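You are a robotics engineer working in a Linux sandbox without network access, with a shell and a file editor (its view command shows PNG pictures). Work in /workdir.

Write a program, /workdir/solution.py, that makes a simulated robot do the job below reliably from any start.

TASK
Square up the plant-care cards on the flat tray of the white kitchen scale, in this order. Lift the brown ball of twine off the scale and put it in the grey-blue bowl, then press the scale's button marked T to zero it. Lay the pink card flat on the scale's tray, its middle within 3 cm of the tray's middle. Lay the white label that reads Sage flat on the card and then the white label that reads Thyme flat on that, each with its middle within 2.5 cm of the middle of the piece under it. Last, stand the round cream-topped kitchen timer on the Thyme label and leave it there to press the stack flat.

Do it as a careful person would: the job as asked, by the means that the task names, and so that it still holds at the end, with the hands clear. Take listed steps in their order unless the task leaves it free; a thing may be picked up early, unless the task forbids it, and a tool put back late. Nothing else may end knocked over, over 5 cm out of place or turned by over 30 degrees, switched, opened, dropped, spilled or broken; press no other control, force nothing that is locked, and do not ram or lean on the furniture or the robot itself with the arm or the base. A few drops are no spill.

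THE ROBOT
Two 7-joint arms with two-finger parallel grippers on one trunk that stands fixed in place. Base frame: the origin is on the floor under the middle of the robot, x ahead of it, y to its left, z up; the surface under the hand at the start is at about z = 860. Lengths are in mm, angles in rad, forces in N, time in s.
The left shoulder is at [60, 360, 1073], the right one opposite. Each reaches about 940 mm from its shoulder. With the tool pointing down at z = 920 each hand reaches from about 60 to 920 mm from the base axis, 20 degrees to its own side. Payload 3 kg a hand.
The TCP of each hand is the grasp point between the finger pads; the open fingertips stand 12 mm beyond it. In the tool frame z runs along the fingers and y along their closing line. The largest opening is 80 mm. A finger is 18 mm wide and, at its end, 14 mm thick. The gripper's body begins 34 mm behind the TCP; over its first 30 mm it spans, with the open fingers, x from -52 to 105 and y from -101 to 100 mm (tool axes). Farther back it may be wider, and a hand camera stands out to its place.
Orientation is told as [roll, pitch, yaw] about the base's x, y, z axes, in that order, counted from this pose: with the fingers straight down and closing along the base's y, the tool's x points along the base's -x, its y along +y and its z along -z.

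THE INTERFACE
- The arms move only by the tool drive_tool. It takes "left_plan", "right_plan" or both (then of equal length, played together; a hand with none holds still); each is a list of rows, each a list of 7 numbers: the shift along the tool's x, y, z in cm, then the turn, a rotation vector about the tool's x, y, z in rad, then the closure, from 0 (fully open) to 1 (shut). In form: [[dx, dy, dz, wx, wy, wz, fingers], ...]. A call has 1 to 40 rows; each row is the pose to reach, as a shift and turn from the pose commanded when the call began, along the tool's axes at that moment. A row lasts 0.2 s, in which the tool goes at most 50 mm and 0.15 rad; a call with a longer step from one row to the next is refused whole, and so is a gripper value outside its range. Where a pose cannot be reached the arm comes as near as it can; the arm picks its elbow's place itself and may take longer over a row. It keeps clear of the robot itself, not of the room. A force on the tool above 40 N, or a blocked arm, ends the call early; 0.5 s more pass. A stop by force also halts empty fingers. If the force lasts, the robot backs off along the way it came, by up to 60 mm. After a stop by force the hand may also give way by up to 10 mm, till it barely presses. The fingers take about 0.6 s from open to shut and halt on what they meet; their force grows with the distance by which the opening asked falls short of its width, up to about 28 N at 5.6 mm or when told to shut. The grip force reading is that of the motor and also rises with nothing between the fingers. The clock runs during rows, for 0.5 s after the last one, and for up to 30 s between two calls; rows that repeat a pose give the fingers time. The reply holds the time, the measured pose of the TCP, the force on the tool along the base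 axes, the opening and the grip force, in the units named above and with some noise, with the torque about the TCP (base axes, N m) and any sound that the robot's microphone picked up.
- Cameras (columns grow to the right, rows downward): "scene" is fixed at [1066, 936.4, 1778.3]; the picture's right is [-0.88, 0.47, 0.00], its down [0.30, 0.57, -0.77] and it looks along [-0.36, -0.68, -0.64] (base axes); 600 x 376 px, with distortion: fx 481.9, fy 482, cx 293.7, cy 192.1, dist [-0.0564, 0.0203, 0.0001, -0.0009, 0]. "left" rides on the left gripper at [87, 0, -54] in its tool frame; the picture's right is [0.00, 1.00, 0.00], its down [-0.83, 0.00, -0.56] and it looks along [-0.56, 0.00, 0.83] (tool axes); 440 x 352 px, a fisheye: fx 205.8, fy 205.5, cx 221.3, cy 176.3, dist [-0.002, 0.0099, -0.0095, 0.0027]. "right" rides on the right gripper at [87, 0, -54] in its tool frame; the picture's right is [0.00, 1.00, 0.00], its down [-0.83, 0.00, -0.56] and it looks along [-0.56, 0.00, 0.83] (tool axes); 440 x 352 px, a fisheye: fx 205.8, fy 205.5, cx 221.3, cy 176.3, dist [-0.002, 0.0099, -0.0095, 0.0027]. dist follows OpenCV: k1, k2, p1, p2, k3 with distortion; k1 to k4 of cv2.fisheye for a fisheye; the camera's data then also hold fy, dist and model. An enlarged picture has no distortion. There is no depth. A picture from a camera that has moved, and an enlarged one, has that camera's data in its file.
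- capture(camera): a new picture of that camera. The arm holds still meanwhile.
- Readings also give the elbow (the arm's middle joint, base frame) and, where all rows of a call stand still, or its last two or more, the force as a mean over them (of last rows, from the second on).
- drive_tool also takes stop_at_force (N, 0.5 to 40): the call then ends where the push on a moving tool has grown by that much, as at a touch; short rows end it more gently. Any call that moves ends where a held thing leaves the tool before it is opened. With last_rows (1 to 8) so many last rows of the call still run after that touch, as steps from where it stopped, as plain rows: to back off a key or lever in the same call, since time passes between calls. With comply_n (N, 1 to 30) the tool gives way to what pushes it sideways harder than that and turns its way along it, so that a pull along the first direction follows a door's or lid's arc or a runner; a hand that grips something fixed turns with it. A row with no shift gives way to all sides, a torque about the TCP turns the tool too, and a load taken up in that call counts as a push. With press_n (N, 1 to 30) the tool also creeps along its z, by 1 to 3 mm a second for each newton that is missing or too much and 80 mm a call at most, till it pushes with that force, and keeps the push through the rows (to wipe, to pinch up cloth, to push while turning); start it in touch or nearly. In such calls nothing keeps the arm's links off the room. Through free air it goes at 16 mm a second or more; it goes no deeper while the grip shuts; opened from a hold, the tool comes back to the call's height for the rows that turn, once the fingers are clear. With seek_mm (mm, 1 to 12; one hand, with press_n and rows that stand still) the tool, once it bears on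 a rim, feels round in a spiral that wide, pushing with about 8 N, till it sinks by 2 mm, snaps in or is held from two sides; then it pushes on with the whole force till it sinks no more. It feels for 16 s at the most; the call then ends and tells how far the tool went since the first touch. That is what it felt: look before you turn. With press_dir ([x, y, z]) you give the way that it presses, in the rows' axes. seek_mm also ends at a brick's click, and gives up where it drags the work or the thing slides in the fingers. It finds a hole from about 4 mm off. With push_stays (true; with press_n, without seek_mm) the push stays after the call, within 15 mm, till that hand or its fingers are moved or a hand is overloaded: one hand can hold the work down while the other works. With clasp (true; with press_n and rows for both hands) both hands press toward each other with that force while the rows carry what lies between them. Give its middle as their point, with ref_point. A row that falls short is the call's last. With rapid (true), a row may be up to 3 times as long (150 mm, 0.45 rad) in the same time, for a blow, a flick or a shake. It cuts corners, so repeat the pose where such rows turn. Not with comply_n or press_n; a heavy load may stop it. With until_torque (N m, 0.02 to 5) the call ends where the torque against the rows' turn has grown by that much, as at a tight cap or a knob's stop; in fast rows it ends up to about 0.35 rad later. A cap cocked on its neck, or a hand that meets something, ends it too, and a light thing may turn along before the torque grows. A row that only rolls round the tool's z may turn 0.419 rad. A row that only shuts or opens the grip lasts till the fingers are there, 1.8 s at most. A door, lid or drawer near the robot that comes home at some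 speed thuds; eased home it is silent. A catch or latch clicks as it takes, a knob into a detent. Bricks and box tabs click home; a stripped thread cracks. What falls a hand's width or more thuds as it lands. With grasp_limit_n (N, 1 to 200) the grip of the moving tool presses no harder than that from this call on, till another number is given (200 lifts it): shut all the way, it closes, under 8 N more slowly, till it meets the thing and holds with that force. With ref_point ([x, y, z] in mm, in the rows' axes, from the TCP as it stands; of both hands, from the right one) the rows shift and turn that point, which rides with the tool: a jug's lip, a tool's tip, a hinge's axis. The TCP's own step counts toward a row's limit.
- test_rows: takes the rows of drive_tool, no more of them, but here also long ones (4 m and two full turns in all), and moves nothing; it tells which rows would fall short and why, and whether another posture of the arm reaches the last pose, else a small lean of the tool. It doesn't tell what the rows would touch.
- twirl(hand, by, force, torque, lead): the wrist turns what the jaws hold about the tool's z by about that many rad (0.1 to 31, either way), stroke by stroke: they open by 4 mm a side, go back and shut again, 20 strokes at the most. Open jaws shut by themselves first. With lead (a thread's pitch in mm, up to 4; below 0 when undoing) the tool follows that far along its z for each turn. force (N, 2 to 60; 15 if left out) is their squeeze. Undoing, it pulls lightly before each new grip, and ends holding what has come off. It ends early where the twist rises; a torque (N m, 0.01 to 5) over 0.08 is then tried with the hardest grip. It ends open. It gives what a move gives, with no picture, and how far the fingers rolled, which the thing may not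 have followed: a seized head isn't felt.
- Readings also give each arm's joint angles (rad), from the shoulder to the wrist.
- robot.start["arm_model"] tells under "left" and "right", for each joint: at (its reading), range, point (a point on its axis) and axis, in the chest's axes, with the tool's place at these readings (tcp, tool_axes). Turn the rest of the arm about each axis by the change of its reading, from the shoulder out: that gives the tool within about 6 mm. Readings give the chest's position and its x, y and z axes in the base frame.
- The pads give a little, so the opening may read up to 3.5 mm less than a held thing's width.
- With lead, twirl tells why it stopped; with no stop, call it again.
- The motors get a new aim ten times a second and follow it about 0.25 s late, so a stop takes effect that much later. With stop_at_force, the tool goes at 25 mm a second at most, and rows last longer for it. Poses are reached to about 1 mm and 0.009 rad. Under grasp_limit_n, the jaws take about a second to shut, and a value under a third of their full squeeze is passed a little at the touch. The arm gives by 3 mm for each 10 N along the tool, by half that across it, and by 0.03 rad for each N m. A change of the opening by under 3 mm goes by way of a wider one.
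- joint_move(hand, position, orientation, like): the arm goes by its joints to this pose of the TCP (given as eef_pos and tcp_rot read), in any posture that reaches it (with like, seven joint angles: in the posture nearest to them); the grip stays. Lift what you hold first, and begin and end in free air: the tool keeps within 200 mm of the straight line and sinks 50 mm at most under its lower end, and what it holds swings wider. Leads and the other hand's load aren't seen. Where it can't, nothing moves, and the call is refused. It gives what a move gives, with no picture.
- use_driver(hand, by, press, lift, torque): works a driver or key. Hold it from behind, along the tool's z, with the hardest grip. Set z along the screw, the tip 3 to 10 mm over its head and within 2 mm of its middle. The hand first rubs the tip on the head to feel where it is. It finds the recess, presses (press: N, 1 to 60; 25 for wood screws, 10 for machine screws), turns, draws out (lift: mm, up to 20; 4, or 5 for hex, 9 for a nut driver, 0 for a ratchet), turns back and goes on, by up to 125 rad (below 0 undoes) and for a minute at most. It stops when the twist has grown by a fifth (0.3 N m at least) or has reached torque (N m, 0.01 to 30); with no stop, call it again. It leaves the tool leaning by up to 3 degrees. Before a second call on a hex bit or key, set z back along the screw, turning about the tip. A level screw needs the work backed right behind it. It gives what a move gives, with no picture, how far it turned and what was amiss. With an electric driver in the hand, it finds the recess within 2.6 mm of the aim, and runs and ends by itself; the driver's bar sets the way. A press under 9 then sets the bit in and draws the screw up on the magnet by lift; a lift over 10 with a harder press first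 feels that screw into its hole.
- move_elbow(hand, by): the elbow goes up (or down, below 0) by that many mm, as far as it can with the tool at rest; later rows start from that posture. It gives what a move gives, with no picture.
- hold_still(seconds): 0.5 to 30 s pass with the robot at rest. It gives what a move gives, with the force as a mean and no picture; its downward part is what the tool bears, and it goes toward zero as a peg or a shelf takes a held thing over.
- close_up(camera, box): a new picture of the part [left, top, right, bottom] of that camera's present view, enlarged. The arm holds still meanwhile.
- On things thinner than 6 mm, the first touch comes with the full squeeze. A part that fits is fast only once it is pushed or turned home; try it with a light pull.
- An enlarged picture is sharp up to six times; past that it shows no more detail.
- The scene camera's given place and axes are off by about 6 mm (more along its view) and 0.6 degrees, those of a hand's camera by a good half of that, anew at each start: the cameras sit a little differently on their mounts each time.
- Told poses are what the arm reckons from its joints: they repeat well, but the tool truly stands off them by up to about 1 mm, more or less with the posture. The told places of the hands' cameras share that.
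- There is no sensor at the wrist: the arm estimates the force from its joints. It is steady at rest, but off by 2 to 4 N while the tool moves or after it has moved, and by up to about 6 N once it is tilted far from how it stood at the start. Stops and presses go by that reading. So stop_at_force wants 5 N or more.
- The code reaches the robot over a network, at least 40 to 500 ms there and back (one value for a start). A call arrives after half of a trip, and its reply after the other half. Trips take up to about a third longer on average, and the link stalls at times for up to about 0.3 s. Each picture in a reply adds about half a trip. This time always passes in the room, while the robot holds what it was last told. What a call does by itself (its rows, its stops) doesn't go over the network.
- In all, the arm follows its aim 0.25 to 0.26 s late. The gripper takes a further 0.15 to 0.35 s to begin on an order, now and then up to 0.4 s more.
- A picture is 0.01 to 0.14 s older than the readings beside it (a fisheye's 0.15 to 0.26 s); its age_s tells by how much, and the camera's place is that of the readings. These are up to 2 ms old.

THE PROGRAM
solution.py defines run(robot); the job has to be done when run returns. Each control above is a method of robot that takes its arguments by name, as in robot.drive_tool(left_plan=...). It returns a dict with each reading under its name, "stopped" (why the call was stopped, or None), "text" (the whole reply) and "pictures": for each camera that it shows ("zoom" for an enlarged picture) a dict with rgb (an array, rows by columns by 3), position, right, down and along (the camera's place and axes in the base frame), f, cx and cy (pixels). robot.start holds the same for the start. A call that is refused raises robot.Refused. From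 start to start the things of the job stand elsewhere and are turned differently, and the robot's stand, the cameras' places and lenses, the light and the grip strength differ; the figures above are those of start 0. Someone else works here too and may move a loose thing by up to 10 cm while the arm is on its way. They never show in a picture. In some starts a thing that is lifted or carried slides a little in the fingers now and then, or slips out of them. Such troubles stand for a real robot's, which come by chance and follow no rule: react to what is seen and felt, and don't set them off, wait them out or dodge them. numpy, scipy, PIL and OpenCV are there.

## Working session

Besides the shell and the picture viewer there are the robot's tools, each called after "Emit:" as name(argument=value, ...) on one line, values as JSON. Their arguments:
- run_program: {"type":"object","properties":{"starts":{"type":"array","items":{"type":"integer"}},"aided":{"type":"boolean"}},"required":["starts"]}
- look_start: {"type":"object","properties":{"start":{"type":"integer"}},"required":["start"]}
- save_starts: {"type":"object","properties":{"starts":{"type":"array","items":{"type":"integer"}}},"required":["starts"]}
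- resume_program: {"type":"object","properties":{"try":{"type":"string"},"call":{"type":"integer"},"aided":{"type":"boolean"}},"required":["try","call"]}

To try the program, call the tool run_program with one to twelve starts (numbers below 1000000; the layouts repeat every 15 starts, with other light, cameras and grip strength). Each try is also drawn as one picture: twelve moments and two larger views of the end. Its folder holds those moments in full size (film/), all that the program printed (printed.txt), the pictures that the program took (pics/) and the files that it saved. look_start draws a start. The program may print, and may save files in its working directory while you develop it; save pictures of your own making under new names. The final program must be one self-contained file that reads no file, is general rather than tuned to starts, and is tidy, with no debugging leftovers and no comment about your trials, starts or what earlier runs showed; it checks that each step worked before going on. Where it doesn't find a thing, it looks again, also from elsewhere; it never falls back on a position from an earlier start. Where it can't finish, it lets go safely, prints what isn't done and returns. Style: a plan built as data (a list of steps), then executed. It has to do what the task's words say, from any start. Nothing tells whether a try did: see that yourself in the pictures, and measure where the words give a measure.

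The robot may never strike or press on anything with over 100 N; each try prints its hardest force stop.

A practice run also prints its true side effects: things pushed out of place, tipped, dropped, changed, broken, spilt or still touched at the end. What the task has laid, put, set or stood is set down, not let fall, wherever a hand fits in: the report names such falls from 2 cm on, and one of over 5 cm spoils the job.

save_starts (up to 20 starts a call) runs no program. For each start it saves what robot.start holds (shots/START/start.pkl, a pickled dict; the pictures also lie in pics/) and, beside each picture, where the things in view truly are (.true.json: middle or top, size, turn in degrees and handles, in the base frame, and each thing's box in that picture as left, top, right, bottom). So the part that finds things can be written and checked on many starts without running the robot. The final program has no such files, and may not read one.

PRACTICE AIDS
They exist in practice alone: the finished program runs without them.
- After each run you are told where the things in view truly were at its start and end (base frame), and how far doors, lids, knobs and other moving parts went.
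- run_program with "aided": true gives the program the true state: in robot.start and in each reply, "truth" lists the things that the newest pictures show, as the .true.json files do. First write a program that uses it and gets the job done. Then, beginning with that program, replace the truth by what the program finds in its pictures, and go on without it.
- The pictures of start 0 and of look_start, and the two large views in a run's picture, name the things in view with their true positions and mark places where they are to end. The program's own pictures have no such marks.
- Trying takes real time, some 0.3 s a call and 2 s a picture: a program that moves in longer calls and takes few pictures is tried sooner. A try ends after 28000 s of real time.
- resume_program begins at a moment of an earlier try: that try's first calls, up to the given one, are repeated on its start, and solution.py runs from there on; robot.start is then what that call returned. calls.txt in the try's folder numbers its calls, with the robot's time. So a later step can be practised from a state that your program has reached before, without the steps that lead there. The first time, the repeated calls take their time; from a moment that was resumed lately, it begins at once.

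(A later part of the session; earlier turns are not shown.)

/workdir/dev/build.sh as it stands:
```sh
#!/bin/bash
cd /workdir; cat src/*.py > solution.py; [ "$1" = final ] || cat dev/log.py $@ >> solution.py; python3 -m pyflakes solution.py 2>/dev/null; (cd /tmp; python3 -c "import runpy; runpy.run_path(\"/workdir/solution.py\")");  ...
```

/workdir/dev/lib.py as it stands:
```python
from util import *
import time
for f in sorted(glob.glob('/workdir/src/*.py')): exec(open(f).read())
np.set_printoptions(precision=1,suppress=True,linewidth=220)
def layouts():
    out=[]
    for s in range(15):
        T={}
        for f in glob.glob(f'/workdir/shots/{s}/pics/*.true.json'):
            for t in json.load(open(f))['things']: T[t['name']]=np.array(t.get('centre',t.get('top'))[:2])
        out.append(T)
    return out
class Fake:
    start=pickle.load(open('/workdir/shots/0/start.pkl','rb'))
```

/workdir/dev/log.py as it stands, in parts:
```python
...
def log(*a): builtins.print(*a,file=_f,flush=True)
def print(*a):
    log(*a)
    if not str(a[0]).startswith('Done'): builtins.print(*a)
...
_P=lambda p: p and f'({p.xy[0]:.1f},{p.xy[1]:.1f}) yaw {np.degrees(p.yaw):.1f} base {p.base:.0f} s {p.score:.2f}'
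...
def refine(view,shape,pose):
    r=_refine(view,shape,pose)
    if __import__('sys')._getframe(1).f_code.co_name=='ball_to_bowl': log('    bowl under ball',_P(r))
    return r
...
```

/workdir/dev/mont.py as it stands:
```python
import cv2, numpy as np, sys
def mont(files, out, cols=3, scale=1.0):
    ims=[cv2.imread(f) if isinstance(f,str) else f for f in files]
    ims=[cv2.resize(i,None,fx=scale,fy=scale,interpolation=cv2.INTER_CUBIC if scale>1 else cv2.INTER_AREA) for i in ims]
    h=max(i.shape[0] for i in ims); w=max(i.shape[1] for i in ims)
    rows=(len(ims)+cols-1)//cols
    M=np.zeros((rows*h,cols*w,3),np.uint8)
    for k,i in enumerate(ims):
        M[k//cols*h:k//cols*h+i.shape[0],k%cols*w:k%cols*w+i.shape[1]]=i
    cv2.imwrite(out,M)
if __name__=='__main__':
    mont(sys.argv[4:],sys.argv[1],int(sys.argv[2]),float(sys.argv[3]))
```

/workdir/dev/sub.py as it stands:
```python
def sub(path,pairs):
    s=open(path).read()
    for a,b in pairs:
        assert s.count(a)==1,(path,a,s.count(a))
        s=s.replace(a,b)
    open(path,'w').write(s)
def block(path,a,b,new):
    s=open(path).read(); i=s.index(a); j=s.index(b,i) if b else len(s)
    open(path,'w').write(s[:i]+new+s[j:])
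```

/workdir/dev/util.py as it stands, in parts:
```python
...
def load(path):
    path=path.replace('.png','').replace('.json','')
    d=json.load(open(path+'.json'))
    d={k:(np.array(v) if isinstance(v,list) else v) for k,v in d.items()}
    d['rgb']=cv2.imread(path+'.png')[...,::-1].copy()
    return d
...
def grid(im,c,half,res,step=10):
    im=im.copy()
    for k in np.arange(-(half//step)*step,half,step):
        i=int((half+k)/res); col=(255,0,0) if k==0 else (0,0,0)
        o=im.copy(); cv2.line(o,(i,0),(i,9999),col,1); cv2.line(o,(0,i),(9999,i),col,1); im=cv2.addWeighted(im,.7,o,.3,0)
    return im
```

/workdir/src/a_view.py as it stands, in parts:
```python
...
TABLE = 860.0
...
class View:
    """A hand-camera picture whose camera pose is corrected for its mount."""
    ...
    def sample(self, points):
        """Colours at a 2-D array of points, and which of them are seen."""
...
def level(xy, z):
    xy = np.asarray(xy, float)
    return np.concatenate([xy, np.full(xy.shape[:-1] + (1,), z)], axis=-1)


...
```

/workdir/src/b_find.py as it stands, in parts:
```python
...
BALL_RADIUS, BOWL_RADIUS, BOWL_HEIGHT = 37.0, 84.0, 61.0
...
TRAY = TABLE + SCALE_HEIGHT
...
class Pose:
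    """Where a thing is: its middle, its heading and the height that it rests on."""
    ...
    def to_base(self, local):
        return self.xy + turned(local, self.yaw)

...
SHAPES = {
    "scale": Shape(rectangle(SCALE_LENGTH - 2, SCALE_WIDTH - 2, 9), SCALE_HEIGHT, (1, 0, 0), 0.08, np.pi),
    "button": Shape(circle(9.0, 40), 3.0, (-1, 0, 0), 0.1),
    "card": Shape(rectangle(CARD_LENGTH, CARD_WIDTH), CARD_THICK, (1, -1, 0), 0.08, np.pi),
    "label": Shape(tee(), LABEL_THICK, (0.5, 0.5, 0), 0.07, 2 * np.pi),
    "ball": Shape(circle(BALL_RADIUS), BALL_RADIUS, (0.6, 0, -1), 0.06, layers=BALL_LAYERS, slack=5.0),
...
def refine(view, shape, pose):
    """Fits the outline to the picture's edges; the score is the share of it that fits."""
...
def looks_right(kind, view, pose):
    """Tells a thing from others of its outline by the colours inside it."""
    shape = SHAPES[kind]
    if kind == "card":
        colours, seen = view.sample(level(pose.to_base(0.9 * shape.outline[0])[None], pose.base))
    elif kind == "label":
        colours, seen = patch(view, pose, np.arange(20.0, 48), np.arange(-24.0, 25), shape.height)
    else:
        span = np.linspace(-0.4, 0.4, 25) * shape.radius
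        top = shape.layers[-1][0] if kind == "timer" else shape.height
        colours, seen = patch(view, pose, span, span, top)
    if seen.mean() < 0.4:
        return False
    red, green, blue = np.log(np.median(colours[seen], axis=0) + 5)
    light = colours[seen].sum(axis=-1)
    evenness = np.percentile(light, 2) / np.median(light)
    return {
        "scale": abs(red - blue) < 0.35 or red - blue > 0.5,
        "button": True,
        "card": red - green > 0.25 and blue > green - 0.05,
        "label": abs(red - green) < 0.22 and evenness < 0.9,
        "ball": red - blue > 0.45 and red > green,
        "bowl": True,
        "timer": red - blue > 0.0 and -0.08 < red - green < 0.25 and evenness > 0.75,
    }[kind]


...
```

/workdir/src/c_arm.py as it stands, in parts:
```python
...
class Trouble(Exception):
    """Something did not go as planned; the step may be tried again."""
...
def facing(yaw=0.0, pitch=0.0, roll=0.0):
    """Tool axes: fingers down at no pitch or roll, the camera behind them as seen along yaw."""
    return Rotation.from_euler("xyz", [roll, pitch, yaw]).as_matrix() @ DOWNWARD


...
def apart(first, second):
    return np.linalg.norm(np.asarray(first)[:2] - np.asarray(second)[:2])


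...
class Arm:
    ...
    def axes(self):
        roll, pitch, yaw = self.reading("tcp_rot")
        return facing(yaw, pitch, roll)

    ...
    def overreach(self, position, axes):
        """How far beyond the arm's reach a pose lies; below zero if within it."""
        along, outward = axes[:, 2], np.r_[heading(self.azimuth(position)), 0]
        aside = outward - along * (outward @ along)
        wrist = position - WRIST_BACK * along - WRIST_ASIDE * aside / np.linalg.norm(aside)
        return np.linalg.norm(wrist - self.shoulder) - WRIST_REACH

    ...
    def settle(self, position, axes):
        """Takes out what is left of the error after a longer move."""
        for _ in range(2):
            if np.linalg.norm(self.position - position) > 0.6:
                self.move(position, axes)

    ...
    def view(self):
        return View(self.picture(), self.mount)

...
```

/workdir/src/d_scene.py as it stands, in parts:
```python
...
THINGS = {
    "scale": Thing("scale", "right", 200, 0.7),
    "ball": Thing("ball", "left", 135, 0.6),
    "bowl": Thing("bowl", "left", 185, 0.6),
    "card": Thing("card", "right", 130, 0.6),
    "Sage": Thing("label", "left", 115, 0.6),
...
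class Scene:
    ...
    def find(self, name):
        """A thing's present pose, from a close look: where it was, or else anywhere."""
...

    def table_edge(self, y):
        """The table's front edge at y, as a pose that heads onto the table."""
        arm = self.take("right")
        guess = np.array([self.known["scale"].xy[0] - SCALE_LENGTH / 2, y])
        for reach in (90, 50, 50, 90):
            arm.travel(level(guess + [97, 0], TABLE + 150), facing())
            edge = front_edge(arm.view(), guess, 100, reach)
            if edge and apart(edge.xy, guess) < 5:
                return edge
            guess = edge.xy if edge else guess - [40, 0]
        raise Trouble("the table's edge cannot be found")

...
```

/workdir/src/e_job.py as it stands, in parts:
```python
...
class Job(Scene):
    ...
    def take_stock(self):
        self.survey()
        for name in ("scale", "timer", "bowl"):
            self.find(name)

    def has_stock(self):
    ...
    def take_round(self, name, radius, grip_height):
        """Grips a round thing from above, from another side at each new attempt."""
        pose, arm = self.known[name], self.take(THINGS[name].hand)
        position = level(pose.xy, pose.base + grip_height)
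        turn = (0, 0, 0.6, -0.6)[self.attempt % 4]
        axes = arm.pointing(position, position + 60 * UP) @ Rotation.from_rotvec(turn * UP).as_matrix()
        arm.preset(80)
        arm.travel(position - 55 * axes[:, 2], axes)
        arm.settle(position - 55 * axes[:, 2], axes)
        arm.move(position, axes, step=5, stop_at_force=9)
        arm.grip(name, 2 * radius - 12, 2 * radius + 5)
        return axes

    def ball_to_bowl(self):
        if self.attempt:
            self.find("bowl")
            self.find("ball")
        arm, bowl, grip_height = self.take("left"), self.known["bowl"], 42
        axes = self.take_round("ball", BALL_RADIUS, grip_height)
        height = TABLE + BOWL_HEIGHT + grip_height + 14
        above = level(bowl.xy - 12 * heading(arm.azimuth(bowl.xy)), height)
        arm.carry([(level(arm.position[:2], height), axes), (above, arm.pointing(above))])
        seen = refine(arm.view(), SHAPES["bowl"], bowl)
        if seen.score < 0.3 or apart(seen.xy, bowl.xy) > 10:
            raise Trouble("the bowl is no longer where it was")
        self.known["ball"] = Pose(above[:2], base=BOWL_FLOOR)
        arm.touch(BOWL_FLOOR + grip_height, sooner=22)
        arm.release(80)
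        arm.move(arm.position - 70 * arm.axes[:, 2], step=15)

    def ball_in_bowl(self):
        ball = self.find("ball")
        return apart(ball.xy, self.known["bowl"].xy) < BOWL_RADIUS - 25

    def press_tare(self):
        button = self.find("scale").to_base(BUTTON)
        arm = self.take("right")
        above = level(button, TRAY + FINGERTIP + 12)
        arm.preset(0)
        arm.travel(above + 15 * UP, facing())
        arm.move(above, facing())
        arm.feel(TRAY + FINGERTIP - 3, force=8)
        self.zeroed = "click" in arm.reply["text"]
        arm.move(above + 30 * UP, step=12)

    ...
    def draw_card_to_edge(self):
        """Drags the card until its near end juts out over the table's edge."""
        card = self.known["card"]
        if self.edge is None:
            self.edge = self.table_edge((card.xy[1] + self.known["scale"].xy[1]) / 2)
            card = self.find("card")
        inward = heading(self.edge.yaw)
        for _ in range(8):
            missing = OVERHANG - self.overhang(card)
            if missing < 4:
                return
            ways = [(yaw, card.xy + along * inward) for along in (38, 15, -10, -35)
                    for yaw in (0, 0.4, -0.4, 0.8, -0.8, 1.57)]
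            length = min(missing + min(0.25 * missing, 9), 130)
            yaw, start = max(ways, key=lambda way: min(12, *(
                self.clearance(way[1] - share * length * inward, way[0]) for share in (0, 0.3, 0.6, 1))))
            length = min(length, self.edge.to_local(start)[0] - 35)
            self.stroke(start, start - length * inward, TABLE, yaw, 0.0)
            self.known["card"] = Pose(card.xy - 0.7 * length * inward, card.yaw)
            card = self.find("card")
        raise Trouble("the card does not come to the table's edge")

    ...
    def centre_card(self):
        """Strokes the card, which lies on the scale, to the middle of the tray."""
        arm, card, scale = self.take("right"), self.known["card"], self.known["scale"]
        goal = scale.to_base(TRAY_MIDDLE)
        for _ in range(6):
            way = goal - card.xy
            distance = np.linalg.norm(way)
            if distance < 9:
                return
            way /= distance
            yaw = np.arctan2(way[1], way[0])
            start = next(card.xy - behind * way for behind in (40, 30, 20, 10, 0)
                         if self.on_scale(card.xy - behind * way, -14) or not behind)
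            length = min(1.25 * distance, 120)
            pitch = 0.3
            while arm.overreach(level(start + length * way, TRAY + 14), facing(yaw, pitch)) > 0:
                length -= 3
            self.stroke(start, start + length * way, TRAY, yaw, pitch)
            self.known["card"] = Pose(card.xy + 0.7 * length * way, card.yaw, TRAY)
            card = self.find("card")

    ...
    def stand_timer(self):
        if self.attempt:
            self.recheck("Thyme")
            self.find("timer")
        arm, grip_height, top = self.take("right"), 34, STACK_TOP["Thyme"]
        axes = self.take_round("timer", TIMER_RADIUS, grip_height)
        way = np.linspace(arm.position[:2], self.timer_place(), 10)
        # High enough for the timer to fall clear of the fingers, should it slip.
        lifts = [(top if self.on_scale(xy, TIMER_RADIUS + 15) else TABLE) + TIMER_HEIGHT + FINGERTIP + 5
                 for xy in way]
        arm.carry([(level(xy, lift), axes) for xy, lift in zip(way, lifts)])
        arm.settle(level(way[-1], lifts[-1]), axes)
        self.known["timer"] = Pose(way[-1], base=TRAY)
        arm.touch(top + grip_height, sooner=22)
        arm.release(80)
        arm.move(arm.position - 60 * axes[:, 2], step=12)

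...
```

```bash
cd /workdir && cat dev/util.py | head -40; cat > dev/s1.py <<'E'
from lib import *
import re
L=layouts()
for d in sorted(glob.glob('/workdir/runs/01[23]_*')):
    s=int(d.split('start')[1]); T=L[s%15]
    fs=[f for f in sorted(glob.glob(d+'/pics/*_right.png')) if '000_' not in f][:7]
    m=re.findall(r'array\(\[(.*?)\]\)',open(d+'/log.txt').readline()); mount=np.array(eval('['+m[1]+']'))*[1,1,1,1e-3,1e-3,1e-3]
    out=[]
    for f in fs:
        v=View(load(f),mount); sh=SHAPES['scale']
        p=refine(v,sh,Pose(T['kitchen scale']))
        if p.score<0.35: continue
        c,seen=v.sample(level(p.to_base(0.85*sh.outline[0])[None],TRAY))
        r,g,b=np.log(np.median(c[seen],axis=0)+5)
        out.append(f'{p.score:.1f}:{r-g:.2f},{r-b:.2f}')
    c,seen=v.sample(grid(T['index card']+[0,-80],10,TABLE,2)); r,g,b=np.log(np.median(c[seen],axis=0)+5) if seen.any() else (0,0,0)
    print(s,out,f'table {r-g:.2f},{r-b:.2f}')
E
cd dev && python3 s1.py
```

```text
import json,glob,pickle,sys,os
sys.path.insert(0,'/workdir/dev')
from base import *
from mont import mont
def load(path):
    path=path.replace('.png','').replace('.json','')
    d=json.load(open(path+'.json'))
    d={k:(np.array(v) if isinstance(v,list) else v) for k,v in d.items()}
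    d['rgb']=cv2.imread(path+'.png')[...,::-1].copy()
    return d
def top(pic,c,half,z,res=0.5):
    a=np.arange(-half,half,res)
    X,Y=np.meshgrid(c[0]-a,c[1]-a,indexing='ij')
    uv=project(pic,np.stack([X,Y,np.full_like(X,z)],-1)).astype(np.float32)
    return cv2.remap(pic['rgb'],uv[...,0],uv[...,1],cv2.INTER_CUBIC)
def grid(im,c,half,res,step=10):
    im=im.copy()
    for k in np.arange(-(half//step)*step,half,step):
        i=int((half+k)/res); col=(255,0,0) if k==0 else (0,0,0)
        o=im.copy(); cv2.line(o,(i,0),(i,9999),col,1); cv2.line(o,(0,i),(9999,i),col,1); im=cv2.addWeighted(im,.7,o,.3,0)
    return im
1 ['0.6:0.10,0.17', '0.3:0.09,0.17', '0.7:0.09,0.17', '0.4:0.10,0.16', '1.0:0.10,0.16'] table -0.08,-0.06
2 ['0.5:0.01,0.02', '0.7:0.01,0.02', '0.4:0.01,0.02', '0.9:0.02,0.02'] table 0.00,0.00
3 ['0.5:-0.00,-0.00', '0.5:-0.00,-0.00', '0.4:-0.00,-0.00', '0.5:-0.00,0.00', '0.4:0.00,0.00', '0.7:0.01,0.00'] table 0.00,0.00
4 ['0.6:0.01,0.01', '0.5:-0.00,-0.00', '0.5:0.00,0.00', '0.9:-0.00,-0.00', '0.6:0.01,0.01', '1.0:0.01,0.01'] table 0.00,0.00
5 ['0.6:-0.00,0.01', '0.5:-0.00,0.01', '0.4:-0.00,0.01', '0.8:-0.00,0.01', '0.4:-0.01,0.01', '1.0:0.00,0.01'] table 0.00,0.00
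6 ['0.7:0.00,0.01', '0.5:0.00,0.01', '0.4:0.00,0.01', '0.8:0.01,0.02', '0.4:0.01,0.01', '0.9:0.01,0.02'] table 0.00,0.00
10 ['0.6:0.03,0.03', '0.5:0.03,0.03', '0.4:0.03,0.02', '0.8:0.03,0.03', '0.5:0.03,0.03', '0.9:0.03,0.03'] table 0.00,0.00
11 ['0.7:0.06,0.14', '0.5:0.06,0.14', '0.4:0.06,0.14', '0.8:0.06,0.14', '0.5:0.06,0.14', '1.0:0.06,0.14'] table -0.08,-0.05
12 ['0.5:-0.03,-0.05', '0.7:-0.03,-0.05', '0.5:-0.03,-0.06', '0.9:-0.02,-0.05'] table -0.18,-0.26
13 ['0.6:0.03,0.09', '0.5:0.03,0.08', '0.5:0.03,0.08', '0.8:0.03,0.08', '0.5:0.03,0.08', '1.0:0.03,0.08'] table 0.00,0.00
14 ['0.9:0.00,0.02', '0.5:0.00,0.02', '0.5:0.00,0.02', '0.5:0.00,0.02', '1.0:0.00,0.02', '0.4:0.01,0.03', '1.0:0.00,0.02'] table 0.00,0.00
23 ['0.8:-0.02,-0.05', '0.4:-0.02,-0.06', '0.4:-0.02,-0.05', '0.8:-0.02,-0.05', '0.6:-0.02,-0.06', '0.9:-0.02,-0.06'] table 0.00,0.00
30 ['0.8:-0.01,-0.08', '0.4:-0.01,-0.08', '0.4:-0.01,-0.07', '0.4:-0.01,-0.07', '0.8:-0.01,-0.08', '0.5:-0.01,-0.08', '1.0:-0.01,-0.08'] table -0.17,-0.28
7 ['0.8:0.02,0.05', '0.4:0.02,0.05', '0.4:0.02,0.05', '0.4:0.02,0.05', '0.8:0.02,0.06', '0.5:0.03,0.05', '0.9:0.02,0.06'] table 0.00,0.00
9 ['0.9:0.01,0.01', '0.6:0.01,0.01', '0.5:0.01,0.01', '0.5:0.01,0.01', '0.9:0.01,0.01', '0.4:0.02,0.01', '1.0:0.01,0.02'] table -0.12,-0.17
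```

```bash
cd /workdir && cp -r src src_v1 && cat > dev/ed1.py <<'E'
from sub import *
sub('/workdir/src/b_find.py',[
('''    if kind == "card":
        colours, seen = view.sample(level(pose.to_base(0.9 * shape.outline[0])[None], pose.base))
''','''    if kind in ("card", "scale"):
        border = pose.to_base(0.88 * shape.outline[0])
        colours, seen = view.sample(level(border[None], pose.base + shape.height))
'''),
('''abs(red - blue) < 0.35 or red - blue > 0.5,''','''abs(red - blue) < 0.35,'''),
])
sub('/workdir/src/d_scene.py',[
('''    def table_edge(self, y):''','''    def confirm(self, name, arm):
        """Makes sure, from just above a thing, that it has stayed where it was found."""
        pose = self.known[name]
        seen = refine(arm.view(), SHAPES[THINGS[name].kind], pose)
        if seen.score < 0.3 or apart(seen.xy, pose.xy) > 8:
            raise Trouble(f"the {name} is no longer where it was")

    def table_edge(self, y):'''),
])
sub('/workdir/src/e_job.py',[
('''        for name in ("scale", "timer", "bowl"):
            self.find(name)
''','''        self.find("scale")
        self.find("bowl")
'''),
('''        arm.settle(position - 55 * axes[:, 2], axes)
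''','''        arm.settle(position - 55 * axes[:, 2], axes)
        self.confirm(name, arm)
'''),
('''        seen = refine(arm.view(), SHAPES["bowl"], bowl)
        if seen.score < 0.3 or apart(seen.xy, bowl.xy) > 10:
            raise Trouble("the bowl is no longer where it was")
''','''        self.confirm("bowl", arm)
'''),
('''        ball = self.find("ball")
        return apart(ball.xy, self.known["bowl"].xy) < BOWL_RADIUS - 25
''','''        ball = self.find("ball")
        return ball.base != TRAY and apart(ball.xy, self.find("bowl").xy) < BOWL_RADIUS - 25
'''),
('''        card = self.known["card"]
        if self.edge is None:
            self.edge = self.table_edge((card.xy[1] + self.known["scale"].xy[1]) / 2)
            card = self.find("card")
''','''        self.find("timer")
        if self.edge is None:
            self.edge = self.table_edge((self.known["card"].xy[1] + self.known["scale"].xy[1]) / 2)
        card = self.find("card")
'''),
('''            length = min(1.25 * distance, 120)
            pitch = 0.3
            while arm.overreach(level(start + length * way, TRAY + 14), facing(yaw, pitch)) > 0:
                length -= 3
''','''            length, pitch = min(1.25 * distance, 120), 0.3
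            while length > 9 and arm.overreach(level(start + length * way, TRAY + 14), facing(yaw, pitch)) > 0:
                length -= 3
'''),
])
sub('/workdir/dev/log.py',[("co_name=='ball_to_bowl': log('    bowl under ball',_P(r))","co_name=='confirm': log('    confirm',_P(pose),'->',_P(r))")])
E
cd dev && python3 ed1.py && cd .. && dev/build.sh
```

```text
1208 solution.py
```

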